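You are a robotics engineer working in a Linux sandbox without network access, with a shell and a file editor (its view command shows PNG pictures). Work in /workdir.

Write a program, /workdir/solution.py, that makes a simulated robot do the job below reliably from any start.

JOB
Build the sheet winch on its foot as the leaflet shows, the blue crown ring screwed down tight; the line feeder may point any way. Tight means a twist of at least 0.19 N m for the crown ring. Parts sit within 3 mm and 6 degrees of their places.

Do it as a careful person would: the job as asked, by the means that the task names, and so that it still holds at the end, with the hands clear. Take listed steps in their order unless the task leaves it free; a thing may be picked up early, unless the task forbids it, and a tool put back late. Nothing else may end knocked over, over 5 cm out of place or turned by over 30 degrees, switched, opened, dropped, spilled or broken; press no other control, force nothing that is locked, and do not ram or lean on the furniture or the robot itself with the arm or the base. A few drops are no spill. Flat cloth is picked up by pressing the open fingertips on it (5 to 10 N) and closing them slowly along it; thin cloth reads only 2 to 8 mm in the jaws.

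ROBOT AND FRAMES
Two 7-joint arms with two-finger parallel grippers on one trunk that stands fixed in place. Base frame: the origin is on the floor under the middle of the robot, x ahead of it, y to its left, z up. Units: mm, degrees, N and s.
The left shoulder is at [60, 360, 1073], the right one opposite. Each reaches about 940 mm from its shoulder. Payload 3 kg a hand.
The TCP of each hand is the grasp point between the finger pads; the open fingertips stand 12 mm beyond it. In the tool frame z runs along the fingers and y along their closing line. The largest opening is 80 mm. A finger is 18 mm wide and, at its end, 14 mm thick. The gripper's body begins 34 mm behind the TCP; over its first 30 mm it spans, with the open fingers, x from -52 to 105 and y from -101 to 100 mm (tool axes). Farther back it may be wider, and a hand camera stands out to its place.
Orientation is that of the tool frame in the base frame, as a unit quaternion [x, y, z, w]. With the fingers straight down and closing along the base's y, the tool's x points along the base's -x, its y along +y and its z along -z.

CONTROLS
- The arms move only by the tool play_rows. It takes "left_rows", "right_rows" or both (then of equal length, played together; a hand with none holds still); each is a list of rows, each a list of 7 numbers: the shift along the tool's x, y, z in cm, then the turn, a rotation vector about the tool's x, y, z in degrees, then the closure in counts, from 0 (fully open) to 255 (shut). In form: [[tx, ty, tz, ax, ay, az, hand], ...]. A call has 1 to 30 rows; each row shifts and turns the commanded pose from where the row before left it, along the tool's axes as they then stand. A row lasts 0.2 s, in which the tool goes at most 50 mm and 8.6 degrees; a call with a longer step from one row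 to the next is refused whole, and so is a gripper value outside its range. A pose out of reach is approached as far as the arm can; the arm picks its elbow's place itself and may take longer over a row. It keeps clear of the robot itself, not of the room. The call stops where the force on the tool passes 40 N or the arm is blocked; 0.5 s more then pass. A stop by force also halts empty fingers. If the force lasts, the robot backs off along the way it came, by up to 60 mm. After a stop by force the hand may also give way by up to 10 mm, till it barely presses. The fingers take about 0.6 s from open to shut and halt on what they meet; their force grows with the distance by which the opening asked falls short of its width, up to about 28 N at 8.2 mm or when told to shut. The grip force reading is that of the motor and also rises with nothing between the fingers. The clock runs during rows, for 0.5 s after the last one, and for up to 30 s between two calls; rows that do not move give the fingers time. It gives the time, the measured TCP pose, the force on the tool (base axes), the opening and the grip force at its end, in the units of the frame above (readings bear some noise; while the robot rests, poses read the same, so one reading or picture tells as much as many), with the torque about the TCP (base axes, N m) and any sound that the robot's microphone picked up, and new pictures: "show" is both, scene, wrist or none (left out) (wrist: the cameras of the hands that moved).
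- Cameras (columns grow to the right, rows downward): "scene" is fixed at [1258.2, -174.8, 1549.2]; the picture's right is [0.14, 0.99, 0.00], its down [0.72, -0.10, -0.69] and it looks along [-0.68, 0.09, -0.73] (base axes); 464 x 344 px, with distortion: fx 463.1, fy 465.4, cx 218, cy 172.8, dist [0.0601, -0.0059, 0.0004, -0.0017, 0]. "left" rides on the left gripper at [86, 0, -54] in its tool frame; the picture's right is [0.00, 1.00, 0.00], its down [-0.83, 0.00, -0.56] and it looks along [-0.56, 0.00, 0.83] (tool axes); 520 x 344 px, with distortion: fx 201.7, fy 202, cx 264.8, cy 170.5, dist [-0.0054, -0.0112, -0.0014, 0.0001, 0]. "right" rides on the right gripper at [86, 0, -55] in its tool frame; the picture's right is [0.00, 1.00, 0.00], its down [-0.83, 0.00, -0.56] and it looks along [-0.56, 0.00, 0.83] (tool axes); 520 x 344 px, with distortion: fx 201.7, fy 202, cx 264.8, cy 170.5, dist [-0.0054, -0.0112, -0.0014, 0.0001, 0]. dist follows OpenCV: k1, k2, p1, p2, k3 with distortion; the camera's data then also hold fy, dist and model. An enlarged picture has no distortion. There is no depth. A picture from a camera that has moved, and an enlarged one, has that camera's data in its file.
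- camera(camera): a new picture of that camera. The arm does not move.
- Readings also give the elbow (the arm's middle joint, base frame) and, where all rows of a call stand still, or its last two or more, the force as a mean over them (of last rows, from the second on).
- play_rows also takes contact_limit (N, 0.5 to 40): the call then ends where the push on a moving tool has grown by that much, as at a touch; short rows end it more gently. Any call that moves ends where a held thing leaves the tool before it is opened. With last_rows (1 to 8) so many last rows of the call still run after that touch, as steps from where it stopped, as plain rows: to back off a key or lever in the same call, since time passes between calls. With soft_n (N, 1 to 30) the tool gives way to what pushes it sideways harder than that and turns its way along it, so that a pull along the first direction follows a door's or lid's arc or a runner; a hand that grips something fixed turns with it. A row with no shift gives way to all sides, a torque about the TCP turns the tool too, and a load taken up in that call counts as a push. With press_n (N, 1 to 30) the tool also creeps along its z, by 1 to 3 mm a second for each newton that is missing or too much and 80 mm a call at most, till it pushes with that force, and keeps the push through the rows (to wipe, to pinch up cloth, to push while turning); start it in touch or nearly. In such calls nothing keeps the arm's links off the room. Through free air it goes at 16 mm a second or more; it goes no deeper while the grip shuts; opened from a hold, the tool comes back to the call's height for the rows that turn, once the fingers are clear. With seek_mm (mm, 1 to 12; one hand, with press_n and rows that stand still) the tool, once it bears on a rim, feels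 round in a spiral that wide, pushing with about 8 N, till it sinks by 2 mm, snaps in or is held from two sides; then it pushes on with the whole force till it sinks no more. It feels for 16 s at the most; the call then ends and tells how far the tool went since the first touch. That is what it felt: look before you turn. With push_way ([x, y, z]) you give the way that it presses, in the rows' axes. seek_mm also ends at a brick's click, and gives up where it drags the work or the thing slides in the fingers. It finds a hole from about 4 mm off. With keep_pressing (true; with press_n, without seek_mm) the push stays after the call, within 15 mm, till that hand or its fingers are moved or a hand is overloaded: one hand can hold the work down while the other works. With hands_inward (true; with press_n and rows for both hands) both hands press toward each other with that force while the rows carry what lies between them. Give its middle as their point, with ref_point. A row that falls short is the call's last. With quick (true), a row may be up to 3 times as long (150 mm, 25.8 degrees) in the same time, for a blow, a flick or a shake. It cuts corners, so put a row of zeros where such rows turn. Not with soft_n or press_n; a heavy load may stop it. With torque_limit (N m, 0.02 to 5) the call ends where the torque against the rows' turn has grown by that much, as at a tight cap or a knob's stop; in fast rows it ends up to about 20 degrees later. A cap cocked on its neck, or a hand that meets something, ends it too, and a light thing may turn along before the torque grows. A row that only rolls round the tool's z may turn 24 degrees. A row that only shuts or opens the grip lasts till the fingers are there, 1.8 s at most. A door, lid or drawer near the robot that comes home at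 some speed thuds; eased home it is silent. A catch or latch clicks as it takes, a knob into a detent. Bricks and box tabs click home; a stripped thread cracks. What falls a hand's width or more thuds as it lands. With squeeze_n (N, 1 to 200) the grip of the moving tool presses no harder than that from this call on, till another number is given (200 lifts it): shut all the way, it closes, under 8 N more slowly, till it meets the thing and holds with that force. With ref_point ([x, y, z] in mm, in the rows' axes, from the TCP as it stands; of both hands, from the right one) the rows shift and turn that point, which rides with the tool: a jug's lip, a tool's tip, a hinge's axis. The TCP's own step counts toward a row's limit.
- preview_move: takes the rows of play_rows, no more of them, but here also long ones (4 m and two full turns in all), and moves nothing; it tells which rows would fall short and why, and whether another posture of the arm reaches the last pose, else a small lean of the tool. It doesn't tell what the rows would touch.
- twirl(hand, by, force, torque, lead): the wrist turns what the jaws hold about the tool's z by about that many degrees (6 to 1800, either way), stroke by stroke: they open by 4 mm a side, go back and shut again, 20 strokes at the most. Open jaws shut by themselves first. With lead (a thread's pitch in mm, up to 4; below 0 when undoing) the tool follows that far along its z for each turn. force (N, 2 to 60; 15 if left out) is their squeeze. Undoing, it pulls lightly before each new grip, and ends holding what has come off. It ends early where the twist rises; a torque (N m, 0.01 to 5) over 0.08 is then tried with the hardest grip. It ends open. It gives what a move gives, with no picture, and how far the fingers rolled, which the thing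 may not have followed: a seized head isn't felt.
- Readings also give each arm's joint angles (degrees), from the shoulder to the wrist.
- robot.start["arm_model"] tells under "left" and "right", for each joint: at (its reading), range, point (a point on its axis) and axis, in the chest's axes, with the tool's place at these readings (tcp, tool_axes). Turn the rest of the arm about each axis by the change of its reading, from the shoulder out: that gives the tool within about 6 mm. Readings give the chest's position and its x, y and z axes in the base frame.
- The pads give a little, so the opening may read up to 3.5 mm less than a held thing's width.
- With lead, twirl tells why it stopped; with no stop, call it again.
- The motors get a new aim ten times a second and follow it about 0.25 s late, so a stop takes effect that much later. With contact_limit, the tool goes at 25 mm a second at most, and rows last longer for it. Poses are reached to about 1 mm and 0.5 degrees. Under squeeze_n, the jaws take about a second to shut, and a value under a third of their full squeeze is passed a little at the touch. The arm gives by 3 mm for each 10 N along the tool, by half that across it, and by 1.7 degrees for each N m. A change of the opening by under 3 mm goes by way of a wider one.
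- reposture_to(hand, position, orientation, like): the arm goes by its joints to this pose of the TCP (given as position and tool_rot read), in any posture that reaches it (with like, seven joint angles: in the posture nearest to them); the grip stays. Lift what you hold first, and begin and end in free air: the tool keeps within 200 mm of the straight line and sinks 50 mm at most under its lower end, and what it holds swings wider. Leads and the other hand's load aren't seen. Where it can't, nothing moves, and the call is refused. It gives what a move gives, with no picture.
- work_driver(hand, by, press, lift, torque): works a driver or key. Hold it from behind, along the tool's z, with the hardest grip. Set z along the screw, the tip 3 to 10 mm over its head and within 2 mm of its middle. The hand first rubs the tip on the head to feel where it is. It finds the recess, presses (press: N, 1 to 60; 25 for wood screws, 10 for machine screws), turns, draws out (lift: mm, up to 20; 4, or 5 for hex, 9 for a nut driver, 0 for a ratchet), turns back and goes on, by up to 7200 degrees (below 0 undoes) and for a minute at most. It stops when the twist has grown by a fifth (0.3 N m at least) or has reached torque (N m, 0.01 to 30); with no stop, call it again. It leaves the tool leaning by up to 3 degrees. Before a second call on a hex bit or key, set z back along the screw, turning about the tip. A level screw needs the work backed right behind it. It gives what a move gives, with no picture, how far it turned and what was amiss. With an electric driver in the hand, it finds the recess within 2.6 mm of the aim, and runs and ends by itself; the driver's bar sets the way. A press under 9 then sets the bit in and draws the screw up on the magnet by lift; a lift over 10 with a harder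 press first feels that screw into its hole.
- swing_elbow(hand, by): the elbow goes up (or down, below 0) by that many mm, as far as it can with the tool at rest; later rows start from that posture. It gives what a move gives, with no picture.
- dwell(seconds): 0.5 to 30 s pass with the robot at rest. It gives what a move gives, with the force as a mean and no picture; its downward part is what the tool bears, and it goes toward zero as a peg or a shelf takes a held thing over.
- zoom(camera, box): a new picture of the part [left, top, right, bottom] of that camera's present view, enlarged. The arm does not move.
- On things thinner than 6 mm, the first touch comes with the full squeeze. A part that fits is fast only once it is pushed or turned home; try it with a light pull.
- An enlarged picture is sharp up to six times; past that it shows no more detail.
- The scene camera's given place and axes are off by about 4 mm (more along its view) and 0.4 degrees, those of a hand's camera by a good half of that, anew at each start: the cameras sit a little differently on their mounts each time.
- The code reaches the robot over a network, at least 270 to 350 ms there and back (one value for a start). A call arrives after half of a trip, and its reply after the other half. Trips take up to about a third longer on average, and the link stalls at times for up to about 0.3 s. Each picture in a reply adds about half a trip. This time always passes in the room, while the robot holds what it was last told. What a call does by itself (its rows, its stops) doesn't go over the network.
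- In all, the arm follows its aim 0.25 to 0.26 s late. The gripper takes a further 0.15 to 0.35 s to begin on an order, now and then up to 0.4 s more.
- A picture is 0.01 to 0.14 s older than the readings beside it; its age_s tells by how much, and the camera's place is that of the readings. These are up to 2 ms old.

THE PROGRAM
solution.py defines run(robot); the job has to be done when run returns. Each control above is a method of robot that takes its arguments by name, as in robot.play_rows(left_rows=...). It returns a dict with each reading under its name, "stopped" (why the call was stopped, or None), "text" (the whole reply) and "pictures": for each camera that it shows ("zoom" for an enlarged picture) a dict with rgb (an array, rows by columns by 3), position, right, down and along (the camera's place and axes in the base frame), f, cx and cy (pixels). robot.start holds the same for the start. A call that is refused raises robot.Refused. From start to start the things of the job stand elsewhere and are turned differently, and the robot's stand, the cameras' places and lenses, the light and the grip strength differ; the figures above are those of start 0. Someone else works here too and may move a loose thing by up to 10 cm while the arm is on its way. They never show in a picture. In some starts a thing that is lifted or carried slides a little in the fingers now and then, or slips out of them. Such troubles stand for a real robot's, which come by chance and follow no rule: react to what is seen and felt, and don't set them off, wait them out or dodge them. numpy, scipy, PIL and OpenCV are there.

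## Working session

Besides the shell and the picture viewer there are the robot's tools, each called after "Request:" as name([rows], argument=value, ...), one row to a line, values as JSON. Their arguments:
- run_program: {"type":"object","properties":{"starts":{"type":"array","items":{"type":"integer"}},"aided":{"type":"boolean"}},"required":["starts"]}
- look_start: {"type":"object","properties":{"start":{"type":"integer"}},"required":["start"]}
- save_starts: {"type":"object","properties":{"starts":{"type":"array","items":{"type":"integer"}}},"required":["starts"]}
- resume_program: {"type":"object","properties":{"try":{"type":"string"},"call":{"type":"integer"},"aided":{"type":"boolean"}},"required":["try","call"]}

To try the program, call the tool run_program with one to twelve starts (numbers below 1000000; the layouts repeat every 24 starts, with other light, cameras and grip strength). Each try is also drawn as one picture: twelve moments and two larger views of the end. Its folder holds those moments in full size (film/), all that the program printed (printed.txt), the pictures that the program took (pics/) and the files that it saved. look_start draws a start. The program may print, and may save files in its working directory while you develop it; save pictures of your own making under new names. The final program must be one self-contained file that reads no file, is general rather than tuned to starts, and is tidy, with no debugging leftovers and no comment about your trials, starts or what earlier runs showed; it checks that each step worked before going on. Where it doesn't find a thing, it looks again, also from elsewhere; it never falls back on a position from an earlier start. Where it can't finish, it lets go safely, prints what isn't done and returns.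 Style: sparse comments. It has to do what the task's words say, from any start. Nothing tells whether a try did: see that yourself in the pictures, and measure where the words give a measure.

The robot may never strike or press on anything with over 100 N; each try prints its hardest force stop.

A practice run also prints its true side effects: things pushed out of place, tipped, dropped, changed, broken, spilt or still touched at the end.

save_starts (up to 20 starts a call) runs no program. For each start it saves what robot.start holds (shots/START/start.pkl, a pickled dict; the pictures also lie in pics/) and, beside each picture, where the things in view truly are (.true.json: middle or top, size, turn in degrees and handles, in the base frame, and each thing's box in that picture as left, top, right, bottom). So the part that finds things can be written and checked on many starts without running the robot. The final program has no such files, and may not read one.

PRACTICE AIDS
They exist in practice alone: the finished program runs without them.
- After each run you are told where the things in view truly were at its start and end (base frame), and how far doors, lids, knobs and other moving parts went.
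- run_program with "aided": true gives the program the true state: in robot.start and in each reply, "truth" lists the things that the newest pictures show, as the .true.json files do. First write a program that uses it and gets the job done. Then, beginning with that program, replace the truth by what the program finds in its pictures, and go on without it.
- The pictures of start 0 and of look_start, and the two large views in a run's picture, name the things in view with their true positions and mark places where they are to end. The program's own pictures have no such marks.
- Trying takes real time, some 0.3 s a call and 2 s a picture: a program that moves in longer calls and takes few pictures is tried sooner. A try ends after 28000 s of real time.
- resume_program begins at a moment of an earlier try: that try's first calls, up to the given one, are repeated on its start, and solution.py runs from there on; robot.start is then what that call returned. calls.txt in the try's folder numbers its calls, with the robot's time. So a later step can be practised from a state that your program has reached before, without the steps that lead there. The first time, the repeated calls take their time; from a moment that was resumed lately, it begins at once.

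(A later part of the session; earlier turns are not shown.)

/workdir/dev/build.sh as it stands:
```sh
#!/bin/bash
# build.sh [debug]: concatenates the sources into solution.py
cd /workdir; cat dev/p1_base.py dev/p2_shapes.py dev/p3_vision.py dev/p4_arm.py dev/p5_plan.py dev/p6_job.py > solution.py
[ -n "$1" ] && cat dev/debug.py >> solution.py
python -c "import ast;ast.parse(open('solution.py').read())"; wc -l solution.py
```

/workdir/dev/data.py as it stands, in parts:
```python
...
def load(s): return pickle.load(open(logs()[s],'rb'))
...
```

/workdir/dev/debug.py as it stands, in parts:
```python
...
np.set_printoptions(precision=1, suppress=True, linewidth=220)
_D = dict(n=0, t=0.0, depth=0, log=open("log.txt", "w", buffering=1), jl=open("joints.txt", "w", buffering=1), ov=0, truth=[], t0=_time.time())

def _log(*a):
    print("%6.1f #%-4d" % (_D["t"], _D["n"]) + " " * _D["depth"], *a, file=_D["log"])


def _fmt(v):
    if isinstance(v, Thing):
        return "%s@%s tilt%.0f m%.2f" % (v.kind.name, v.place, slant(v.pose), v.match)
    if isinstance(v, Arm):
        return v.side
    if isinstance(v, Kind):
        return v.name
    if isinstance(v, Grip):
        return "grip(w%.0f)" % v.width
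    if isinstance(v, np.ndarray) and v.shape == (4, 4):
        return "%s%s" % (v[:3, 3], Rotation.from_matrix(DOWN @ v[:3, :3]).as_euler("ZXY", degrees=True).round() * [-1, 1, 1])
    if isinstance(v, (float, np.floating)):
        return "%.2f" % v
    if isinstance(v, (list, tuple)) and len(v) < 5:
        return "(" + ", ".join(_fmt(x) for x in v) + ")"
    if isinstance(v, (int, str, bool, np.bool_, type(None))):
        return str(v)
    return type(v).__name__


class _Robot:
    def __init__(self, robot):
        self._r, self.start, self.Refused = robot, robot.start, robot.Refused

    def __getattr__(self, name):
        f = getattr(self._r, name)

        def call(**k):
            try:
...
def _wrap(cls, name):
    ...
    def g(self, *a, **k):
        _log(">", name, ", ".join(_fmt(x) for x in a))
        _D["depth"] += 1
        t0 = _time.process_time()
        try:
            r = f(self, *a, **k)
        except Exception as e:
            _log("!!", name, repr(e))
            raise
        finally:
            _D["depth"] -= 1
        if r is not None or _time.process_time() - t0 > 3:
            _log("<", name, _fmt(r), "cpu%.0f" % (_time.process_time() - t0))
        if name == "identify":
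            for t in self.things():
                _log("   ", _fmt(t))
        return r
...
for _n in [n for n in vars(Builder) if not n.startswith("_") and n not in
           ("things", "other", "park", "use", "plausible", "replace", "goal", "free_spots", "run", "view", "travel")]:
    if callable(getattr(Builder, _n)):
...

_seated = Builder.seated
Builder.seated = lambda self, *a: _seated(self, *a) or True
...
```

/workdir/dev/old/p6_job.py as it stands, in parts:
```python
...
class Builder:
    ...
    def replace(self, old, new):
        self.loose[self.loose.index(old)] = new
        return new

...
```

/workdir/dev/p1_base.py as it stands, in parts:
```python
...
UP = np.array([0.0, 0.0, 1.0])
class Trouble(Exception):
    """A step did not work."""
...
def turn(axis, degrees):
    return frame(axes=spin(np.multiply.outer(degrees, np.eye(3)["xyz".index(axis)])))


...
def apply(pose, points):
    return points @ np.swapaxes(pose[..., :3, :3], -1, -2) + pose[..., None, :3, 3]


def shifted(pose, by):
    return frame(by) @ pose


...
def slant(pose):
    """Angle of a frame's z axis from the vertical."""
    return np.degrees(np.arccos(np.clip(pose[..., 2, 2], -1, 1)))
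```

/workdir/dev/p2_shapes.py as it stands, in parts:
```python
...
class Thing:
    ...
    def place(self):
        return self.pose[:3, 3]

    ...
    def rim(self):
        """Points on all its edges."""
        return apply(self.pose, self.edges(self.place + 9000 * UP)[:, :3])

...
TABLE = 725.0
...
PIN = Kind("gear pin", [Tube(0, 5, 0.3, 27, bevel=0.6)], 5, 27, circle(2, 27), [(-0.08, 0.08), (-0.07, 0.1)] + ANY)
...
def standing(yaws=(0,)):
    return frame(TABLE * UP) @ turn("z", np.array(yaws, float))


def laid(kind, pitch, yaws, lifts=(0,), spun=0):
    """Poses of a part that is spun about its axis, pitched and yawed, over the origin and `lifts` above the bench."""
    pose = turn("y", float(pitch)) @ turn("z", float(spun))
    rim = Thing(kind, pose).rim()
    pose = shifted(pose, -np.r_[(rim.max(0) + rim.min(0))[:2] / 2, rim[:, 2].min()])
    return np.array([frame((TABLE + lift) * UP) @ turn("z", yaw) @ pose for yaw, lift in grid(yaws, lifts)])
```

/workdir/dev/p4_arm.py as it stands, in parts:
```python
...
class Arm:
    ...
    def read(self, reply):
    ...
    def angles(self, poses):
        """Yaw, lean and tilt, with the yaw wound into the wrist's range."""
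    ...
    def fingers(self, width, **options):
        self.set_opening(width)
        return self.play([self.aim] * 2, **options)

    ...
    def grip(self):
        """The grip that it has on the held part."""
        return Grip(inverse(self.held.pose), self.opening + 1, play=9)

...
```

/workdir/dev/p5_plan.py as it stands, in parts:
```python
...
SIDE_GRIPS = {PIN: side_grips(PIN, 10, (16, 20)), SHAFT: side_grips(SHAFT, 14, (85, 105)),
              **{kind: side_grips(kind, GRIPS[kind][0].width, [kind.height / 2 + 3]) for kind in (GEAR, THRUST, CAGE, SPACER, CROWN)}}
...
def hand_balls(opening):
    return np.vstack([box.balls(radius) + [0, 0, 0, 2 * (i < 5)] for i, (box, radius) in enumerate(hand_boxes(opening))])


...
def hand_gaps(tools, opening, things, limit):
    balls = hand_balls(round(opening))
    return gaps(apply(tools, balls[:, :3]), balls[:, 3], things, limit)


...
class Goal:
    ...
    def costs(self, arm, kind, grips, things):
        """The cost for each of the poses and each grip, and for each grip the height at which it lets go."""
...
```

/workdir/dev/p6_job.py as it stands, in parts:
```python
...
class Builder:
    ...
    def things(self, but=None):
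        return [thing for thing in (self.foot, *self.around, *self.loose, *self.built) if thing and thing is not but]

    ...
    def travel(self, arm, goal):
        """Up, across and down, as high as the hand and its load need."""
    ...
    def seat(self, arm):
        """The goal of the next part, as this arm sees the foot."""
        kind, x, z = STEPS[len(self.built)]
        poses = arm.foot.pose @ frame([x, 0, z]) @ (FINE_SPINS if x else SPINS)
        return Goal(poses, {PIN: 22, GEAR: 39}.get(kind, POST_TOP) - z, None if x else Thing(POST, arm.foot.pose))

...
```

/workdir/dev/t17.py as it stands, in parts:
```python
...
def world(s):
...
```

```bash
cd /workdir; cat > dev/t18.py <<'EOF'
__name__='x'; exec(open('/workdir/dev/t17.py').read())
B=world(3); arm=B.arms[0]; B.built=[Thing(PIN,B.seat(arm).poses[0])]
for g in SIDE_GRIPS[PIN][:12]:
    b=hand_balls(20); lie=laid(PIN,-90,[0])[0]@g.tool; up=standing()[0]@g.tool
    low=lambda T:(lambda z:(round(z.min()-TABLE,1),b[z.argmin(),:3].round().tolist()))(apply(T,b[:,:3])[:,2]-b[:,3])
    c,d=B.seat(arm).costs(arm,PIN,[g],[B.foot]+B.built)
    print(arm.angles(lie).round(),low(lie),arm.angles(up).round(),low(up),c.min().round(),np.isfinite(c).sum(),d, [round(float(np.max(hand_gaps(B.seat(arm).poses@g.tool,20,[B.foot],12))),1)])
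EOF
python dev/t18.py
```

```text
[  0.   0. -32.] (np.float64(2.0), [6.0, -21.0, 9.0]) [ 0.  0. 58.] (np.float64(0.5), [-44.0, -9.0, -53.0]) inf 0 [6.] [-3.1]
[  0.   0. -27.] (np.float64(1.9), [6.0, -21.0, 9.0]) [ 0.  0. 63.] (np.float64(-6.0), [-44.0, -9.0, -53.0]) inf 0 [6.] [-3.3]
[ 0.  0. -0.] (np.float64(0.9), [-6.0, -21.0, 9.0]) [ 0.  0. 90.] (np.float64(-38.0), [-44.0, -9.0, -74.0]) inf 0 [6.] [-10.5]
[180.   0.  -0.] (np.float64(0.9), [-6.0, -21.0, 9.0]) [180.  -0. -90.] (np.float64(-89.0), [97.0, -6.0, -74.0]) inf 0 [6.] [-10.5]
[180.   0.  44.] (np.float64(2.2), [-6.0, -21.0, 9.0]) [180.  -0. -46.] (np.float64(-16.6), [97.0, -6.0, -58.0]) inf 0 [6.] [-2.7]
[180.   0.  50.] (np.float64(2.1), [-6.0, -21.0, 9.0]) [180.  -0. -40.] (np.float64(-4.6), [97.0, -6.0, -58.0]) inf 0 [6.] [-2.4]
[  0.   0. -32.] (np.float64(2.0), [6.0, -21.0, 9.0]) [ 0.  0. 58.] (np.float64(4.5), [-44.0, -9.0, -53.0]) 32.0 7 [3.] [0.9]
[  0.   0. -27.] (np.float64(1.9), [6.0, -21.0, 9.0]) [ 0.  0. 63.] (np.float64(-2.0), [-44.0, -9.0, -53.0]) inf 0 [6.] [0.7]
[ 0.  0. -0.] (np.float64(0.9), [-6.0, -21.0, 9.0]) [ 0.  0. 90.] (np.float64(-34.0), [-44.0, -9.0, -74.0]) inf 0 [6.] [-6.7]
[180.   0.  -0.] (np.float64(0.9), [-6.0, -21.0, 9.0]) [180.  -0. -90.] (np.float64(-85.0), [97.0, -6.0, -74.0]) inf 0 [6.] [-6.7]
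[180.   0.  44.] (np.float64(2.2), [-6.0, -21.0, 9.0]) [180.  -0. -46.] (np.float64(-12.6), [97.0, -6.0, -58.0]) 25.0 11 [3.] [1.3]
[180.   0.  50.] (np.float64(2.1), [-6.0, -21.0, 9.0]) [180.  -0. -40.] (np.float64(-0.6), [97.0, -6.0, -58.0]) 17.0 13 [0.] [1.6]
```

```bash
cd /workdir; python - <<'EOF'
s=open('dev/debug_base.py').read()
s=s.replace('''    if isinstance(v, Grip):''','''    if isinstance(v, Pick):
        return "pick(%s w%.0f play%.0f %s c%.0f)" % (v.arm.side, v.grip.width, v.grip.play, _fmt(v.tool), v.cost)
    if isinstance(v, Grip):''')
s=s.replace('''        if name == "identify":
            for t in self.things():
                _log("   ", _fmt(t))''','''        if name == "survey":
            _log("seen", " ".join("%s(%.0f,%.0f t%.0f m%.0f)" % (t.kind.name.split()[-1][:4], *t.place[:2], slant(t.pose), 100 * t.match) for t in self.around + self.loose))''')
s=s.replace('''("things", "other", "park", "use", "plausible", "replace", "goal", "free_spots", "run", "view", "travel")''','''("things", "other", "park", "use", "seat", "free_spots", "run", "view", "travel", "routes", "routes_aside", "find_parts", "find_surroundings", "release")''')
s=s.replace('''        _log(">", name, ", ".join(_fmt(x) for x in a))''','''        _log(">", name, ", ".join(_fmt(x) for x in a), k or "")
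        if name == "recover":
            _D["troubles"] += 1''')
s=s.replace('''            _log("!!", name, repr(e))
''','''            if e is not _D.get("last"):
                _D["last"] = e
                _log("!!", name, repr(e), "truth:", _truth())
                _D["msgs"].append("%d:%s" % (len(self.built), str(e)[-60:]))
''')
s=s.replace('ov=0, truth=[]','ov=0, troubles=-1, msgs=[], truth=[]')
s=s.replace('''class _Robot:''','''def _truth():
    return " ".join("%s%s t%s" % (t["name"].split()[-1][:4], [round(c) for c in t.get("centre", [])], t.get("tilt")) for t in _D["truth"]
                    if t.get("tilt") and t["name"] != "leaflet")


class _Robot:''')
i=s.index('_seated = Builder.seated')
s=s[:i]+'''_FAULTS = _json.load(open("/workdir/dev/fault.json")) if _os.path.exists("/workdir/dev/fault.json") else {}
_take = Builder.take


def _faulty_take(self, part, pick):
    _take(self, part, pick)
    for fault in _D["faults"]:
        if fault["kind"] == part.kind.name and not fault.get("done"):
            fault["done"], arm = True, pick.arm
            _log("FAULT", fault)
            tool = shifted(arm.aim, (fault["z"] + TABLE - Thing(part.kind, arm.aim @ arm.held.pose).rim()[:, 2].min()) * UP)
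            if "at" in fault:
                tool[:2, 3] = apply(self.foot.pose, np.array([[*fault["at"], 0]]))[0, :2]
            self.travel(arm, tool @ turn("y", float(fault.get("tilt", 0))))
            arm.fingers(arm.opening + 20)
            arm.fingers(0)
            raise Trouble("injected drop")


Builder.take = _faulty_take


def run(robot):
    key = str(round(robot.start["right_position"][0]))
    _D["faults"] = _FAULTS.get(key, [])
    _log("key", key, _os.getcwd())
    b = Builder(_Robot(robot))
    try:
        b.run()
    except Exception:
        _log(_tb.format_exc())
        print(_tb.format_exc()[-300:])
    _log("end; real %.0f s, cpu %.0f s" % (_time.time() - _D["t0"], _time.process_time()))
    print("built", len(b.built), "tight", b.tight, "t", _D["t"], _D["msgs"])
'''
open('dev/debug.py','w').write(s)
EOF
bash dev/build.sh debug; python -c "import solution"
```

```text
1655 solution.py
```

Request:
run_program(starts=[2,3,5,6,9,15], aided=true)

```text
start 2: the program ran to its end; ended at 784 s after 351 calls; force stops 0; side effects: none; picture: runs/021_start2/film.png
truly, at the start (base frame, mm): gear pin middle [729.0, -44.0, 738.0], turned -132.0 degrees; winch gear middle [448.0, 65.0, 732.0], turned 173.0 degrees; roller cage middle [365.0, -25.0, 736.0], turned -167.0 degrees; gear pin middle [595.0, -69.0, 738.0], turned 73.0 degrees; winch gear middle [404.0, 235.0, 732.0], turned 92.0 degrees; roller cage middle [444.0, -23.0, 736.0], turned -59.0 degrees; thrust ring middle [488.0, 183.0, 729.0], turned -139.0 degrees; bearing spacer middle [322.0, 229.0, 730.0], turned 58.0 degrees; winch drum middle [797.0, 138.0, 765.0], turned -55.0 degrees; tailing jaw middle [828.0, -31.0, 739.0], turned -29.0 degrees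; line feeder middle [339.0, -107.0, 730.0], turned -79.0 degrees; drive shaft middle [620.0, -110.0, 799.0], turned 0.0 degrees; crown ring middle [847.0, -132.0, 734.0], turned 78.0 degrees; leaflet middle [658.0, 374.0, 858.0], turned -1.0 degrees; winch parts block middle [610.0, -110.0, 748.0], turned 0.0 degrees
truly, at the end (base frame, mm): gear pin middle [573.0, 50.0, 751.0], turned -131.0 degrees; winch gear middle [572.0, 50.0, 754.0], turned -97.0 degrees; gear pin middle [647.0, 50.0, 750.0], turned 31.0 degrees; roller cage middle [610.0, 50.0, 785.0], turned -59.0 degrees; thrust ring middle [610.0, 50.0, 770.0], turned -138.0 degrees; winch drum middle [609.0, 50.0, 789.0], turned -56.0 degrees; tailing jaw middle [610.0, 50.0, 842.0], turned -23.0 degrees; line feeder middle [611.0, 37.0, 849.0], turned -84.0 degrees; drive shaft middle [610.0, 50.0, 817.0], turned -6.0 degrees; crown ring middle [610.0, 50.0, 875.0], turned 83.0 degrees
built 13 tight True t 783.7 []

start 3: the program ran to its end; ended at 1775 s after 732 calls; force stops 0; side effects: none; picture: runs/021_start3/film.png
truly, at the start (base frame, mm): gear pin middle [649.0, 140.0, 738.0], turned -52.0 degrees; winch gear middle [340.0, -150.0, 732.0], turned -172.0 degrees; roller cage middle [536.0, 200.0, 736.0], turned 167.0 degrees; gear pin middle [781.0, -131.0, 738.0], turned -35.0 degrees; winch gear middle [424.0, 170.0, 732.0], turned 172.0 degrees; roller cage middle [398.0, -72.0, 736.0], turned 2.0 degrees; thrust ring middle [370.0, 22.0, 729.0], turned -16.0 degrees; bearing spacer middle [463.0, -25.0, 730.0], turned 64.0 degrees; winch drum middle [805.0, 143.0, 765.0], turned -114.0 degrees; tailing jaw middle [804.0, -11.0, 739.0], turned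 -10.0 degrees; line feeder middle [440.0, 96.0, 730.0], turned -85.0 degrees; drive shaft middle [633.0, -128.0, 799.0], turned 9.0 degrees; crown ring middle [860.0, -132.0, 734.0], turned 110.0 degrees; leaflet middle [620.0, 351.0, 858.0], turned 3.0 degrees; winch parts block middle [623.0, -130.0, 748.0], turned 9.0 degrees
truly, at the end (base frame, mm): gear pin middle [647.0, 50.0, 751.0], turned -95.0 degrees; winch gear middle [574.0, 50.0, 754.0], turned -39.0 degrees; roller cage middle [610.0, 50.0, 785.0], turned 159.0 degrees; gear pin middle [573.0, 50.0, 751.0], turned 161.0 degrees; winch gear middle [648.0, 49.0, 754.0], turned 173.0 degrees; roller cage middle [427.0, -85.0, 745.0], turned 66.0 degrees; thrust ring middle [610.0, 50.0, 770.0], turned -15.0 degrees; bearing spacer middle [610.0, 50.0, 801.0], turned 57.0 degrees; winch drum middle [805.0, 143.0, 765.0], turned -114.0 degrees; tailing jaw middle [804.0, -11.0, 739.0], turned -10.0 degrees; line feeder middle [440.0, 96.0, 730.0], turned -85.0 degrees; drive shaft middle [633.0, -128.0, 799.0], turned 9.0 degrees; crown ring middle [860.0, -132.0, 734.0], turned 110.0 degrees
Not done: roller cage, drum, tailing jaw, line feeder, drive shaft, crown ring, tightening the crown ring. Last trouble: the roller cage is not in sight
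built 7 tight False t 1774.8 ['5:ng left the tool; the commanded pose is now the measured one', '7:no grip suits the roller cage', '7:the left arm gets no view of the roller cage', '7:no grip suits the roller cage', '7:the roller cage is not where it was', '7:no grip suits the roller cage', '7:the roller cage is not in sight', '7:no grip suits the roller cage', '7:the fingers missed the roller cage', '7:no grip suits the roller cage', '7:the roller cage is not in sight']

start 5: the program ran to its end; ended at 2599 s after 1001 calls; force stops 0; side effects: none; picture: runs/021_start5/film.png
truly, at the start (base frame, mm): gear pin middle [554.0, 244.0, 738.0], turned 143.0 degrees; winch gear middle [852.0, 222.0, 732.0], turned 97.0 degrees; roller cage middle [747.0, 208.0, 736.0], turned 126.0 degrees; gear pin middle [792.0, 139.0, 738.0], turned 135.0 degrees; winch gear middle [560.0, 164.0, 732.0], turned -118.0 degrees; roller cage middle [604.0, 290.0, 736.0], turned 12.0 degrees; thrust ring middle [662.0, 148.0, 729.0], turned -102.0 degrees; bearing spacer middle [856.0, 300.0, 730.0], turned -155.0 degrees; winch drum middle [822.0, -187.0, 765.0], turned -113.0 degrees; tailing jaw middle [668.0, -206.0, 739.0], turned -86.0 degrees; line feeder middle [620.0, -8.0, 740.0], turned 104.0 degrees; drive shaft middle [572.0, -67.0, 799.0], turned -92.0 degrees; crown ring middle [530.0, -249.0, 734.0], turned -81.0 degrees; winch parts block middle [573.0, -57.0, 748.0], turned -92.0 degrees; pump housing middle [702.0, -385.0, 753.0], turned -90.0 degrees; housing nut middle [590.0, -490.0, 739.0], turned -90.0 degrees
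truly, at the end (base frame, mm): gear pin middle [721.0, -54.0, 752.0], turned 48.0 degrees; winch gear middle [852.0, 222.0, 732.0], turned 97.0 degrees; roller cage middle [747.0, 208.0, 736.0], turned 126.0 degrees; winch gear middle [560.0, 164.0, 732.0], turned -118.0 degrees; roller cage middle [604.0, 290.0, 736.0], turned 12.0 degrees; thrust ring middle [662.0, 148.0, 729.0], turned -102.0 degrees; bearing spacer middle [856.0, 300.0, 730.0], turned -155.0 degrees; winch drum middle [822.0, -187.0, 765.0], turned -113.0 degrees; tailing jaw middle [668.0, -206.0, 739.0], turned -86.0 degrees; line feeder middle [620.0, -8.0, 740.0], turned 104.0 degrees; drive shaft middle [572.0, -67.0, 799.0], turned -92.0 degrees; crown ring middle [530.0, -249.0, 734.0], turned -81.0 degrees
Not done: gear pin, gear, gear, thrust ring, roller cage, bearing spacer, roller cage, drum, tailing jaw, line feeder, drive shaft, crown ring, tightening the crown ring. Last trouble: no grip suits the gear pin
built 1 tight False t 2598.9 ['0:the gear pin cannot reach its place as it is held', '0:the gear pin cannot reach its place as it is held', '0:the gear pin cannot reach its place as it is held', '0:the gear pin cannot reach its place as it is held', '0:the gear pin cannot reach its place as it is held', '0:ng left the tool; the commanded pose is now the measured one', '1:no grip suits the gear pin', '1:no grip suits the gear pin', '1:no grip suits the gear pin', '1:the fingers met something on their way to the gear pin', '1:no grip suits the gear pin', '1:no grip suits the gear pin', '1:the gear pin is not in sight', '1:the gear pin is not where it was', '1:no grip suits the gear pin', '1:no grip suits the gear pin']

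start 6: the program ran to its end; ended at 1328 s after 541 calls; force stops 0; side effects: none; picture: runs/021_start6/film.png
truly, at the start (base frame, mm): gear pin middle [474.0, 86.0, 738.0], turned 65.0 degrees; winch gear middle [394.0, 23.0, 732.0], turned 53.0 degrees; roller cage middle [497.0, -64.0, 736.0], turned -176.0 degrees; gear pin middle [339.0, 37.0, 738.0], turned 169.0 degrees; winch gear middle [371.0, 104.0, 732.0], turned -60.0 degrees; roller cage middle [387.0, 261.0, 736.0], turned -59.0 degrees; thrust ring middle [536.0, 284.0, 729.0], turned 178.0 degrees; bearing spacer middle [478.0, 135.0, 730.0], turned -104.0 degrees; winch drum middle [812.0, 236.0, 765.0], turned -78.0 degrees; tailing jaw middle [755.0, -9.0, 739.0], turned 21.0 degrees; line feeder middle [545.0, 264.0, 732.0], turned 14.0 degrees; drive shaft middle [571.0, 17.0, 799.0], turned 0.0 degrees; crown ring middle [846.0, -30.0, 734.0], turned -84.0 degrees; leaflet middle [606.0, 439.0, 858.0], turned -4.0 degrees; winch parts block middle [561.0, 17.0, 748.0], turned 0.0 degrees
truly, at the end (base frame, mm): gear pin middle [573.0, 150.0, 750.0], turned 68.0 degrees; winch gear middle [394.0, 23.0, 732.0], turned 53.0 degrees; roller cage middle [497.0, -64.0, 736.0], turned -176.0 degrees; gear pin middle [575.0, 53.0, 730.0], turned 78.0 degrees; winch gear middle [371.0, 104.0, 732.0], turned -60.0 degrees; roller cage middle [387.0, 261.0, 736.0], turned -59.0 degrees; thrust ring middle [536.0, 284.0, 729.0], turned 178.0 degrees; bearing spacer middle [478.0, 135.0, 730.0], turned -104.0 degrees; winch drum middle [808.0, 171.0, 765.0], turned -78.0 degrees; tailing jaw middle [721.0, -19.0, 739.0], turned 23.0 degrees; line feeder middle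 [461.0, 231.0, 730.0], turned 60.0 degrees; drive shaft middle [571.0, 17.0, 799.0], turned 0.0 degrees; crown ring middle [846.0, -30.0, 734.0], turned -84.0 degrees
Not done: gear pin, gear, gear, thrust ring, roller cage, bearing spacer, roller cage, drum, tailing jaw, line feeder, drive shaft, crown ring, tightening the crown ring. Last trouble: the gear pin is not where it was
built 1 tight False t 1328.3 ['1:ng left the tool; the commanded pose is now the measured one', '1:the gear pin is not in sight', '1:the gear pin is not in sight', '1:no grip suits the gear pin', '1:the gear pin is not where it was', '1:the gear pin is not in sight', '1:the gear pin is not where it was']

start 9: the program ran to its end; ended at 1214 s after 516 calls; force stops 0; side effects: none; picture: runs/021_start9/film.png
truly, at the start (base frame, mm): gear pin middle [380.0, -33.0, 738.0], turned 159.0 degrees; winch gear middle [448.0, -60.0, 732.0], turned -8.0 degrees; roller cage middle [332.0, 206.0, 736.0], turned 117.0 degrees; gear pin middle [574.0, -54.0, 738.0], turned -62.0 degrees; winch gear middle [616.0, 198.0, 732.0], turned -38.0 degrees; roller cage middle [432.0, -147.0, 736.0], turned -113.0 degrees; thrust ring middle [495.0, 203.0, 729.0], turned 12.0 degrees; bearing spacer middle [487.0, 38.0, 730.0], turned 118.0 degrees; winch drum middle [811.0, 150.0, 765.0], turned -170.0 degrees; tailing jaw middle [860.0, -123.0, 739.0], turned -4.0 degrees; line feeder middle [687.0, -50.0, 747.0], turned -13.0 degrees; drive shaft middle [620.0, -110.0, 799.0], turned 0.0 degrees; crown ring middle [765.0, -165.0, 734.0], turned 78.0 degrees; leaflet middle [550.0, 367.0, 858.0], turned -5.0 degrees; winch parts block middle [610.0, -110.0, 748.0],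 turned 0.0 degrees
truly, at the end (base frame, mm): winch gear middle [574.0, 50.0, 754.0], turned -140.0 degrees; gear pin middle [647.0, 51.0, 751.0], turned -148.0 degrees; winch gear middle [647.0, 51.0, 754.0], turned 52.0 degrees; roller cage middle [610.0, 51.0, 785.0], turned -119.0 degrees; thrust ring middle [609.0, 50.0, 770.0], turned -19.0 degrees; bearing spacer middle [610.0, 50.0, 801.0], turned 119.0 degrees; winch drum middle [610.0, 51.0, 789.0], turned -121.0 degrees; tailing jaw middle [610.0, 49.0, 842.0], turned -4.0 degrees; line feeder middle [612.0, 37.0, 849.0], turned -83.0 degrees; drive shaft middle [610.0, 51.0, 817.0], turned 6.0 degrees; crown ring middle [610.0, 50.0, 875.0], turned 103.0 degrees
built 13 tight True t 1213.8 ['0:the line feeder cannot reach its place as it is held', '1:the gear pin cannot reach its place as it is held']

start 15: the program ran to its end; ended at 1635 s after 665 calls; force stops 0; side effects: none; picture: runs/021_start15/film.png
truly, at the start (base frame, mm): gear pin middle [751.0, -142.0, 738.0], turned 22.0 degrees; winch gear middle [567.0, 163.0, 732.0], turned -127.0 degrees; roller cage middle [714.0, 131.0, 736.0], turned 117.0 degrees; gear pin middle [829.0, -143.0, 738.0], turned 98.0 degrees; winch gear middle [616.0, 259.0, 732.0], turned -60.0 degrees; roller cage middle [690.0, 275.0, 736.0], turned -42.0 degrees; thrust ring middle [787.0, 182.0, 729.0], turned 75.0 degrees; bearing spacer middle [880.0, 157.0, 730.0], turned 82.0 degrees; winch drum middle [842.0, -236.0, 765.0], turned -82.0 degrees; tailing jaw middle [673.0, -256.0, 739.0], turned 3.0 degrees; line feeder middle [833.0, 52.0, 736.0], turned 50.0 degrees; drive shaft middle [593.0, -3.0, 799.0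], turned -90.0 degrees; crown ring middle [581.0, -244.0, 734.0], turned -64.0 degrees; pump housing middle [702.0, -385.0, 753.0], turned -90.0 degrees; housing nut middle [590.0, -490.0, 739.0], turned -90.0 degrees; winch parts block middle [593.0, 7.0, 748.0], turned -90.0 degrees
truly, at the end (base frame, mm): gear pin middle [750.0, -48.0, 751.0], turned -28.0 degrees; winch gear middle [750.0, -48.0, 754.0], turned 65.0 degrees; roller cage middle [750.0, -11.0, 785.0], turned 141.0 degrees; gear pin middle [750.0, 27.0, 751.0], turned 101.0 degrees; winch gear middle [749.0, 27.0, 754.0], turned -12.0 degrees; roller cage middle [750.0, -11.0, 817.0], turned -77.0 degrees; thrust ring middle [750.0, -11.0, 770.0], turned 102.0 degrees; bearing spacer middle [750.0, -11.0, 801.0], turned 57.0 degrees; winch drum middle [750.0, -11.0, 789.0], turned -84.0 degrees; tailing jaw middle [750.0, -11.0, 842.0], turned 6.0 degrees; line feeder middle [833.0, 52.0, 736.0], turned 50.0 degrees; drive shaft middle [593.0, -3.0, 799.0], turned -90.0 degrees; crown ring middle [581.0, -244.0, 734.0], turned -64.0 degrees
Not done: line feeder, drive shaft, crown ring, tightening the crown ring. Last trouble: no grip suits the line feeder
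built 10 tight False t 1635.3 ['10:the line feeder is not in sight', '10:the line feeder is not in sight', '10:no grip suits the line feeder', '10:the fingers met something on their way to the line feeder', '10:the line feeder is not in sight', '10:no grip suits the line feeder', '10:the fingers met something on their way to the line feeder', '10:no grip suits the line feeder', '10:the fingers met something on their way to the line feeder', '10:no grip suits the line feeder']
```

```bash
cd /workdir; cat > dev/lg.sh <<'EOF'
#!/bin/bash
# lg.sh run [pattern] [width] [from_t] [to_t]: compact log
grep -E "^ *[0-9.]+ #" /workdir/runs/$1/log.txt | awk -v a=${4:-0} -v b=${5:-99999} '$1>=a && $1<=b' | grep -E "${2:-.}" | sed -E 's/ +/ /g; s/\[ /[/g; s/ #[0-9]+ / /; s/\.[0-9]//' | cut -c1-${3:-200}
EOF
head -1 runs/021_start3/log.txt; bash dev/lg.sh 021_start3 '!!|study|seen|> take|plan_aside|seated|end' 190 330 1250 | head -70
```

```text
   0.0 #0    key 491 /workdir/runs/021_start3
 351 > seated thrust ring@[610.7 50.3 766. ] tilt0 m0.00 
 355 < seated True cpu1
 355 > take roller cage@[397.9 -72.2 725. ] tilt0 m0.50, pick(right w40 play10 [399.1 -72.2 744.4][0. 0. 10.] c1) 
 376 !! hover Trouble('the right arm stopped: stopped in row 6 (right hand): the held thing left the tool; the commanded pose is now the measured one') truth: cage[427, -85, 745] t90 feed[44
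 403 > study line feeder@[438.6 110.4 732.1] tilt19 m0.57 
 447 < study line feeder@[438.7 110.5 733. ] tilt19 m0.62 cpu2
 447 > study roller cage@[536.1 200.6 725. ] tilt0 m0.55 
 470 < study roller cage@[536. 200.5 725. ] tilt0 m0.53 cpu2
 470 > study roller cage@[1041.5 226.5 744.1] tilt90 m0.36 
 475 < study roller cage@[1042.9 249.8 744.1] tilt90 m0.38 cpu2
 475 > study roller cage@[1012.6 226.6 744.1] tilt90 m0.33 
 490 < study roller cage@[1013.9 226.8 745. ] tilt88 m0.29 cpu2
 490 > study roller cage@[1058.4 226.7 744.1] tilt90 m0.34 
 493 < study roller cage@[1060.1 249.7 744.1] tilt88 m0.65 cpu1
 493 seen leaf(625,257 t0 m76) bloc(623,-129 t0 m49) hous(985,10 t0 m43) drum(805,143 t0 m59) jaw(804,-10 t0 m54) ring(859,-132 t0 m53) spac(463,-25 t0 m59) feed(439,111 t19 m62) cage(1060,2
 493 > take roller cage@[536. 200.5 725. ] tilt0 m0.53, pick(left w40 play10 [535.3 199.5 744.4][-124. 0. 10.] c2) 
 529 > seated roller cage@[609.7 50.2 774. ] tilt0 m0.00 
 532 < seated True cpu1
 532 > take bearing spacer@[462.7 -24.7 725. ] tilt0 m0.59, pick(left w37 play10 [461.8 -25.5 740.4][-138. 0. 10.] c1) 
 565 > seated bearing spacer@[609.7 50.2 796. ] tilt0 m0.00 
 569 < seated True cpu1
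 569 > plan_aside roller cage@[1060.1 249.7 744.1] tilt88 m0.65, True 
 569 !! make_way Trouble('no grip suits the roller cage') truth: cage[427, -85, 745] t90 feed[440, 96, 730] t20
 599 > study line feeder@[439. 110.6 731.6] tilt20 m0.52 
 646 < study line feeder@[438.7 110.4 732.9] tilt19 m0.61 cpu3
 646 > study roller cage@[959.9 -21.1 754.6] tilt90 m0.24 
 668 < study roller cage@[943.2 -39.3 744.1] tilt90 m0.26 cpu2
 668 > study roller cage@[1087. -36.6 725. ] tilt0 m0.21 
 668 !! study Trouble('the left arm gets no view of the roller cage') truth: cage[427, -85, 745] t90 feed[440, 96, 730] t20
 698 > study line feeder@[645.2 263.2 746.5] tilt93 m0.61 
 751 < study line feeder@[645.7 266.2 739.5] tilt76 m0.40 cpu3
 751 > study line feeder@[438.7 110. 732.8] tilt20 m0.56 
 766 < study line feeder@[438.7 110.4 733. ] tilt19 m0.61 cpu2
 766 > study roller cage@[1059. 250.7 744.1] tilt90 m0.46 
 780 < study roller cage@[1060.5 249.6 744.1] tilt88 m0.65 cpu2
 780 seen leaf(625,256 t0 m64) bloc(623,-129 t0 m54) hous(985,10 t0 m39) drum(804,142 t0 m57) jaw(804,-10 t0 m51) ring(859,-131 t0 m55) feed(439,110 t19 m61) cage(1060,250 t88 m65) shaf(633,
 780 > plan_aside roller cage@[1060.5 249.6 744.1] tilt88 m0.65, True 
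 780 !! make_way Trouble('no grip suits the roller cage') truth: cage[427, -85, 745] t90 feed[440, 96, 730] t20
 813 > study line feeder@[519.7 2.5 762.4] tilt99 m0.64 
 858 > study line feeder@[519.5 15.4 763.4] tilt99 m0.59 
 873 > study line feeder@[438.8 110.3 732.3] tilt20 m0.58 
 890 < study line feeder@[438.6 110.5 732.9] tilt19 m0.61 cpu3
 890 > study roller cage@[960.3 -19.3 744.1] tilt90 m0.25 
 912 < study roller cage@[946.1 -40.9 744.1] tilt90 m0.27 cpu2
 912 > study roller cage@[585.3 -168.7 744.1] tilt90 m0.21 
 928 < study roller cage@[582.8 -195.6 744.1] tilt86 m0.34 cpu3
 928 > study roller cage@[425.7 -88.4 725. ] tilt0 m0.24 
 943 seen leaf(625,257 t0 m80) bloc(623,-129 t0 m45) hous(985,10 t0 m42) drum(805,143 t0 m55) jaw(804,-10 t0 m54) ring(859,-132 t0 m52) feed(439,110 t19 m61) cage(583,-196 t86 m34) shaf(633,
 943 > take roller cage@[582.8 -195.6 744.1] tilt86 m0.34, pick(right w40 play10 [582.8 -191.8 750.3][90. 0. -36.] c8) 
 951 !! take Trouble('the roller cage is not where it was') truth: cage[427, -85, 745] t90 feed[440, 96, 730] t20
 982 > study line feeder@[438.6 110.4 732.3] tilt19 m0.53 
1027 < study line feeder@[438.7 110.5 732.9] tilt18 m0.62 cpu2
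1027 > study roller cage@[1043. 226.4 744.1] tilt90 m0.37 
1040 < study roller cage@[1044.2 250.3 744.1] tilt90 m0.45 cpu1
1040 seen leaf(625,257 t0 m80) bloc(623,-129 t0 m50) hous(985,10 t0 m44) drum(805,143 t0 m59) jaw(804,-10 t0 m54) ring(860,-131 t0 m54) feed(439,110 t18 m62) cage(1044,250 t90 m45) shaf(633,
1040 > plan_aside roller cage@[1044.2 250.3 744.1] tilt90 m0.45, True 
1040 !! make_way Trouble('no grip suits the roller cage') truth: cage[427, -85, 745] t90 feed[440, 96, 730] t20
1073 > study line feeder@[439.2 110.5 732.1] tilt21 m0.53 
1120 < study line feeder@[438.6 110.4 732.6] tilt19 m0.62 cpu3
1120 > study roller cage@[815.2 83.2 754.6] tilt90 m0.26 
1143 > study roller cage@[527.5 -142.9 760.5] tilt45 m0.27 
1160 > study roller cage@[426.7 -85.6 725. ] tilt0 m0.22 
1175 seen leaf(625,257 t0 m68) bloc(623,-129 t0 m50) hous(986,10 t0 m46) drum(805,143 t0 m58) jaw(804,-10 t0 m61) ring(860,-132 t0 m56) feed(439,110 t19 m62) shaf(633,-128 t0 m40)
1175 !! advance Trouble('the roller cage is not in sight') truth: cage[427, -85, 745] t90 feed[440, 96, 730] t20
1178 > seated roller cage@[610.7 50.3 806. ] tilt0 m0.00 
1194 < seated False cpu1
1221 > study line feeder@[644.4 263.3 743.4] tilt93 m0.62 
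```

```bash
cd /workdir; bash dev/lg.sh 021_start5 '!!|> take|hover|look_in_hand [0-9i]|~ ov.*pin' 150 0 400 | head -24; echo; bash dev/lg.sh 021_start5 '!!|study gear|> take' 170 700 1500 | head -32; echo;  bash dev/lg.sh 021_start6 '!!|study gear|> take' 190 0 1500 | head -40
```

```text
 118 > take gear pin@[553.7 244.1 725. ] tilt0 m0.42, pick(right w10 play10 [548.6 243.1 750.9][-168. 0. 10.] c1) 
 133 ~ ov003 gear pin@[555.1 243.1 725. ] tilt0 m0.50 moved [1.4 -1. 0. ]
 142 > hover right, Goal 
 152 ~ ov004 gear pin@[749.7 -47. 770.5] tilt6 m0.37 moved [-1.4 1.5 5.9]
 152 < look_in_hand 6.67 cpu0
 152 !! hover Trouble('the gear pin cannot reach its place as it is held') truth: feed[620, -8, 740] t180
 162 ~ ov005 gear pin@[599.3 -261.1 754.7] tilt1 m0.34 moved [-0.3 0.1 0.2]
 162 < look_in_hand 0.39 cpu0
 267 ~ ov008 gear pin@[603.7 -263.1 724.5] tilt2 m0.64 moved [-0.6 0.2 -0.5]
 267 ~ ov009 gear pin@[603.8 -263.1 724.5] tilt1 m0.64 moved [0.1 0. 0. ]
 267 ~ ov010 gear pin@[604.2 -263.4 724.7] tilt0 m0.60 moved [0.4 -0.4 0. ]
 285 ~ ov011 gear pin@[792.1 139.6 724.9] tilt2 m0.56 moved [-0.6 1.3 -0.1]
 285 ~ ov012 gear pin@[792.1 139.6 724.9] tilt2 m0.56 moved [-0. 0. 0.]
 285 ~ ov013 gear pin@[792.4 139. 724.7] tilt0 m0.51 moved [0.3 -0.5 0. ]
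 285 > take gear pin@[604.2 -263.4 724.7] tilt0 m0.60, pick(right w10 play10 [609.3 -263.5 750.6][-1. 0. 10.] c1) 
 306 ~ ov014 gear pin@[603.5 -263.6 724.7] tilt0 m0.58 moved [-0.6 -0.2 0. ]
 314 > hover right, Goal 
 322 ~ ov015 gear pin@[747.6 -46. 770.4] tilt6 m0.38 moved [-1.3 1.6 4.9]
 322 < look_in_hand 5.76 cpu0
 322 !! hover Trouble('the gear pin cannot reach its place as it is held') truth: pin[749, -47, 779] t1 feed[620, -8, 740] t180
 331 ~ ov016 gear pin@[600.2 -262. 755.8] tilt3 m0.34 moved [-0.2 0.8 0.4]
 331 < look_in_hand 1.03 cpu0

 704 !! hover Trouble('the gear pin cannot reach its place as it is held') truth: feed[620, -8, 740] t180
 793 > study gear pin@[581.6 -211. 725. ] tilt0 m0.54 
 818 < study gear pin@[581.8 -211.6 724.7] tilt0 m0.57 cpu2
 818 > study gear pin@[793. 138.4 725. ] tilt0 m0.47 
 836 < study gear pin@[792.4 139. 724.7] tilt0 m0.51 cpu2
 836 > take gear pin@[581.8 -211.6 724.7] tilt0 m0.57, pick(right w10 play10 [585.7 -208.3 750.6][40. 0. 10.] c2) 
 889 !! hover Trouble('the gear pin cannot reach its place as it is held') truth: pin[751, -48, 775] t6 feed[620, -8, 740] t180
 893 !! free_hand Trouble('the right arm stopped: stopped in row 6 (right hand): the held thing left the tool; the commanded pose is now the measured one') truth: pin[721
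 983 > study gear pin@[792.5 138.8 725. ] tilt0 m0.41 
1005 < study gear pin@[792.4 139. 724.7] tilt0 m0.53 cpu2
1005 > study gear pin@[260.9 182.3 729.9] tilt90 m0.40 
1020 > study gear pin@[835.2 11.4 740.4] tilt90 m0.36 
1037 < study gear pin@[833.8 11.6 730.8] tilt74 m0.46 cpu2
1037 > take gear pin@[792.4 139. 724.7] tilt0 m0.53, pick(left w10 play10 [787.4 140.4 750.6][164. 0. 10.] c1) 
1083 !! make_way Trouble('no grip suits the gear pin') truth: pin[721, -55, 752] t90 feed[620, -8, 740] t180
1113 > study gear@[852.3 222.6 725. ] tilt0 m0.36 
1156 < study gear@[852.1 222.3 725. ] tilt0 m0.39 cpu2
1156 > study gear@[536.2 8.1 762.7] tilt90 m0.32 
1172 > study gear@[729.4 -41.2 760.2] tilt45 m0.20 
1221 > study gear pin@[258.3 412.5 725. ] tilt0 m0.35 
1241 > study gear pin@[833.4 20.9 740.4] tilt90 m0.32 
1256 < study gear pin@[833.8 15.1 730.5] tilt75 m0.41 cpu2
1256 > study gear pin@[335.8 -11.8 725. ] tilt0 m0.31 
1269 > study gear pin@[833.6 -36.8 740.4] tilt90 m0.29 
1283 !! make_way Trouble('no grip suits the gear pin') truth: pin[721, -55, 752] t90 feed[620, -8, 740] t180
1359 > study gear pin@[749. 35.7 747.9] tilt14 m0.51 
1380 > study gear pin@[343.4 -191.7 725. ] tilt0 m0.44 
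1398 > study gear pin@[257.8 234.4 729.9] tilt90 m0.48 
1415 > study gear pin@[834.9 10.7 740.4] tilt90 m0.31 
1432 < study gear pin@[833.3 11.2 731.6] tilt75 m0.34 cpu2
1432 !! make_way Trouble('no grip suits the gear pin') truth: pin[721, -55, 752] t90 feed[620, -8, 740] t180

 115 > take line feeder@[531.3 258.7 733.6] tilt23 m0.45, pick(left w12 play10 [562. 262.8 754.8][-162. 14. 28.] c12) 
 162 > take gear pin@[473.3 86.8 725. ] tilt0 m0.52, pick(left w10 play10 [468.7 82.6 751.9][-138. 0. 20.] c3) 
 208 > take gear pin@[339.5 38.4 725. ] tilt0 m0.38, pick(left w10 play10 [335. 34.3 751.9][-138. 0. 20.] c2) 
 232 !! hover Trouble('the left arm stopped: stopped (left hand): the held thing left the tool; the commanded pose is now the measured one') truth: pin[575, 53, 730] t90 feed[461, 231, 730] 
 324 > study gear pin@[335.8 -195.4 725. ] tilt0 m0.45 
 350 > study gear pin@[255.1 -194. 725. ] tilt0 m0.41 
 365 > study gear pin@[261.7 194.6 725. ] tilt0 m0.37 
 382 > study gear pin@[292.3 -209.9 729.9] tilt90 m0.35 
 399 !! advance Trouble('the gear pin is not in sight') truth: pin[575, 53, 730] t90 feed[461, 231, 730] t20
 475 > study gear pin@[341.5 335.8 725. ] tilt0 m0.55 
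 497 > study gear pin@[742.2 -2.2 751.9] tilt90 m0.40 
 512 > study gear pin@[443.2 218. 728.3] tilt45 m0.28 
 526 > study gear pin@[958.2 49.2 731.4] tilt14 m0.29 
 540 !! advance Trouble('the gear pin is not in sight') truth: pin[575, 53, 730] t90 feed[461, 231, 730] t20
 618 > study gear pin@[733.8 345.3 743.5] tilt28 m0.48 
 645 < study gear pin@[740.6 354.4 743.7] tilt0 m0.27 cpu2
 645 > study gear pin@[629.9 236.7 748.9] tilt90 m0.48 
 663 < study gear pin@[628.3 235.9 738.1] tilt79 m0.26 cpu2
 663 > study gear pin@[594.6 236.8 740.4] tilt90 m0.44 
 677 > study gear pin@[266.2 -234.5 729.9] tilt90 m0.41 
 695 > take drum@[811.7 236.2 725. ] tilt0 m0.59, pick(left w56 play10 [811.7 236.2 793. ][0. 0. 0.] c1) 
 744 !! make_way Trouble('no grip suits the gear pin') truth: pin[575, 53, 730] t90 feed[461, 231, 730] t20
 826 > study gear pin@[924. 79.5 725.9] tilt14 m0.33 
 847 > study gear pin@[1001.4 113.7 749. ] tilt28 m0.33 
 859 < study gear pin@[995.4 112.1 752.6] tilt16 m0.32 cpu1
 859 > study gear pin@[240. -156. 725.] tilt0 m0.31 
 877 > study gear pin@[767.8 -6.1 748.9] tilt90 m0.35 
 891 < study gear pin@[740.4 -8.4 747. ] tilt89 m0.34 cpu1
 891 > take tailing jaw@[754.9 -8.4 725. ] tilt0 m0.53, pick(right w44 play10 [753.7 -8.7 757.9][-168. 0. 10.] c1) 
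 941 > take gear pin@[740.4 -8.4 747. ] tilt89 m0.34, pick(right w10 play10 [743.4 -7.9 758. ][10. 0. -33.] c9) 
 956 !! take Trouble('the gear pin is not where it was') truth: pin[575, 53, 730] t90 feed[461, 231, 730] t20
1031 > study gear pin@[336. -195.8 725. ] tilt0 m0.46 
1056 > study gear pin@[254.9 -194.1 725. ] tilt0 m0.43 
1071 > study gear pin@[373.7 247.9 740.4] tilt90 m0.47 
1088 > study gear pin@[541.8 142.5 740.4] tilt90 m0.33 
1103 !! advance Trouble('the gear pin is not in sight') truth: pin[575, 53, 730] t90 feed[461, 231, 730] t20
1191 > study gear pin@[341.3 335.4 725. ] tilt0 m0.55 
1214 > study gear pin@[385.8 168.8 748.9] tilt90 m0.40 
1228 < study gear pin@[413.7 170. 748.9] tilt90 m0.30 cpu1
1228 > study gear pin@[925. -321.7 725. ] tilt0 m0.27 
```

```bash
cd /workdir; bash dev/lg.sh 021_start15 '!!|study line|> take line|~ ov.*feed' 170 0 1200 | head -30; echo; bash dev/lg.sh 021_start9 '!!|study line|> take line|~ ov.*feed|hover|set_down' 170 0 330 | head -30; ls runs/021_start3/pics | wc -l; ls runs/021_start3/pics | sed -n 1,6p
```

```text
 83 > study line feeder@[688.2 272.3 741.4] tilt11 m0.23 
 121 ~ ov001 line feeder@[689.5 277.3 740.4] tilt8 m0.20 moved [-1.2 0.4 0.8]
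 121 ~ ov002 line feeder@[691.3 275.6 748.8] tilt172 m0.18 moved [0.6 -0.3 1.2]
 121 > study line feeder@[714.3 129.2 744.9] tilt174 m0.23 
 136 ~ ov003 line feeder@[714.4 132.8 741. ] tilt10 m0.19 moved [-0.5 0.5 0.1]
 136 ~ ov004 line feeder@[713.5 131.8 749. ] tilt170 m0.18 moved [-0.1 0.2 0.3]
 136 > study line feeder@[543.8 270.1 757.9] tilt131 m0.28 
 151 ~ ov005 line feeder@[548.7 272.6 750.9] tilt46 m0.12 moved [0.3 1. -1.3]
 151 ~ ov006 line feeder@[544.8 275.7 757.7] tilt136 m0.10 moved [0.3 0.2 -0.3]
 583 !! advance Trouble('the line feeder is not in sight') truth: pin[750, -48, 751] t4 feed[833, 52, 736] t9
 611 > study line feeder@[560.2 4.4 744.8] tilt99 m0.75 
 653 ~ ov039 line feeder@[559.7 3. 743.6] tilt102 m0.11 moved [-0.5 -1.4 -1.2]
 653 ~ ov040 line feeder@[552.1 8.5 740.5] tilt78 m0.10 moved [-0.6 0.1 -0.5]
 653 ~ ov041 line feeder@[560.2 7.1 742.1] tilt102 m0.11 moved [-0.3 0.1 -0.1]
 653 > study line feeder@[559.7 41.9 748. ] tilt99 m0.73 
 668 ~ ov042 line feeder@[558.2 42.4 747.2] tilt99 m0.12 moved [-1.5 0.4 -0.9]
 668 ~ ov043 line feeder@[550.2 42.5 746. ] tilt80 m0.12 moved [0.1 -0.6 -0.3]
 668 ~ ov044 line feeder@[558.3 42.5 747.3] tilt100 m0.14 moved [0.3 0.1 -0.3]
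 668 > study line feeder@[559.4 -13.8 748.4] tilt99 m0.71 
 684 ~ ov045 line feeder@[557.9 -12.4 746.4] tilt102 m0.15 moved [-1.4 1.4 -2. ]
 684 ~ ov046 line feeder@[551.2 -11.4 744.7] tilt82 m0.14 moved [-0.1 0.6 0.4]
 684 ~ ov047 line feeder@[559.4 -12.6 745.1] tilt98 m0.16 moved [0.2 -0.1 -0.2]
 684 > study line feeder@[561. 54.4 747.4] tilt103 m0.59 
 699 ~ ov048 line feeder@[558.9 53.3 745.6] tilt103 m0.12 moved [-2. -1.1 -1.9]
 699 ~ ov049 line feeder@[551.2 55. 744.5] tilt83 m0.13 moved [0.4 0.1 -0.1]
 699 ~ ov050 line feeder@[559.1 54.1 745.3] tilt97 m0.15 moved [0.4 -0.5 -0. ]
 699 !! advance Trouble('the line feeder is not in sight') truth: pin[750, -48, 751] t4 feed[833, 52, 736] t9
 731 > study line feeder@[824.4 40.3 738.1] tilt7 m0.55 
 777 ~ ov051 line feeder@[823.7 39.8 740.7] tilt8 m0.42 moved [-0.1 -0.3 -0.6]
 777 ~ ov052 line feeder@[823. 38.9 749.2] tilt170 m0.38 moved [-0.1 -0.1 -0. ]

 83 > study line feeder@[673.8 -42.9 744.2] tilt149 m0.48 
 119 ~ ov001 line feeder@[673.8 -37.8 736.4] tilt33 m0.47 moved [-0. 0. -0.]
 119 ~ ov002 line feeder@[674. -42.1 743.1] tilt149 m0.51 moved [-0. 0.1 0. ]
 119 < study line feeder@[674. -42.1 743.1] tilt149 m0.51 cpu2
 119 > take line feeder@[674. -42.1 743.1] tilt149 m0.51, pick(right w42 play10 [671.6 -43.6 752.7][124. 17. 14.] c16) 
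 131 ~ ov003 line feeder@[673.8 -42. 742.7] tilt149 m0.57 moved [-0.2 0.1 -0.4]
 140 > hover right, Goal 
 148 ~ ov004 line feeder@[416.3 4.8 786.7] tilt92 m0.35 moved [0.9 -0.4 -1.9]
 148 !! hover Trouble('the line feeder cannot reach its place as it is held') truth: feed[419, 11, 773] t89
 159 ~ ov005 line feeder@[408.9 147.7 762.6] tilt179 m0.40 moved [0.1 -0. 0.2]
 159 > set_down right, [407.2 148.5 733. ][-100. 0. 0.] 
 196 > study line feeder@[408.3 149.2 735.7] tilt180 m0.63 
 242 ~ ov006 line feeder@[407.8 149. 725.6] tilt2 m0.53 moved [-0. -0.1 -0.1]
 242 ~ ov007 line feeder@[408. 149.1 733.8] tilt179 m0.58 moved [-0. 0. 0.1]
 242 < study line feeder@[408. 149.1 733.8] tilt179 m0.58 cpu2
 301 > hover left, Goal 
 307 < hover ([572.8 50.2 737. ][-135. 0. 180.], 0.00) cpu0
700
000_left.json
000_left.png
000_right.json
000_right.png
000_scene.json
000_scene.png
```

```bash
cd /workdir; ls runs/021_start3/pics | sed -n 7,14p; cat runs/021_start3/pics/$(ls runs/021_start3/pics | grep json | sed -n 5p) | tr -d ' \n' | cut -c1-600; echo; head -12 runs/021_start3/calls.txt; grep -E "cal |> survey" runs/021_start3/log.txt | head -5 | cut -c1-200; du -sh runs; df -h . | tail -1
```

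```text
005_zoom.json
005_zoom.png
006_zoom.json
006_zoom.png
007_zoom.json
007_zoom.png
008_zoom.json
008_zoom.png
{"position":[451.1,-139.3,1170.1],"right":[-0.0008,1.0,-0.0015],"down":[0.978,0.0011,0.2085],"along":[0.2085,-0.0013,-0.978],"f":512.4,"cx":519.3,"cy":152.6,"age_s":0.03}

1 1.3 s play_rows
2 3.6 s reposture_to
3 5.3 s reposture_to
4 5.6 s zoom
5 6.0 s zoom
6 6.5 s zoom
7 6.9 s zoom
8 12.0 s reposture_to
9 12.3 s zoom
10 12.8 s zoom
11 13.2 s zoom
12 13.6 s zoom
   1.3 #1     > survey  
  52.5 #35      cal left foot@[609.7  50.2 725. ] tilt0 m0.64 [-0.3 -0.2 -0.5] [ 1.9 -0.   1.4] [0.62, 0.59]
  76.8 #48      cal right foot@[610.7  50.3 725. ] tilt0 m0.65 [-1.   0.5 -0.4] [ 0.5  2.1 -0.3] [0.6, 0.56]
 377.9 #183   > survey  
 571.6 #275   > survey  
1.5G	runs
/dev/vda        252G  2.9G   79G   4% /
```

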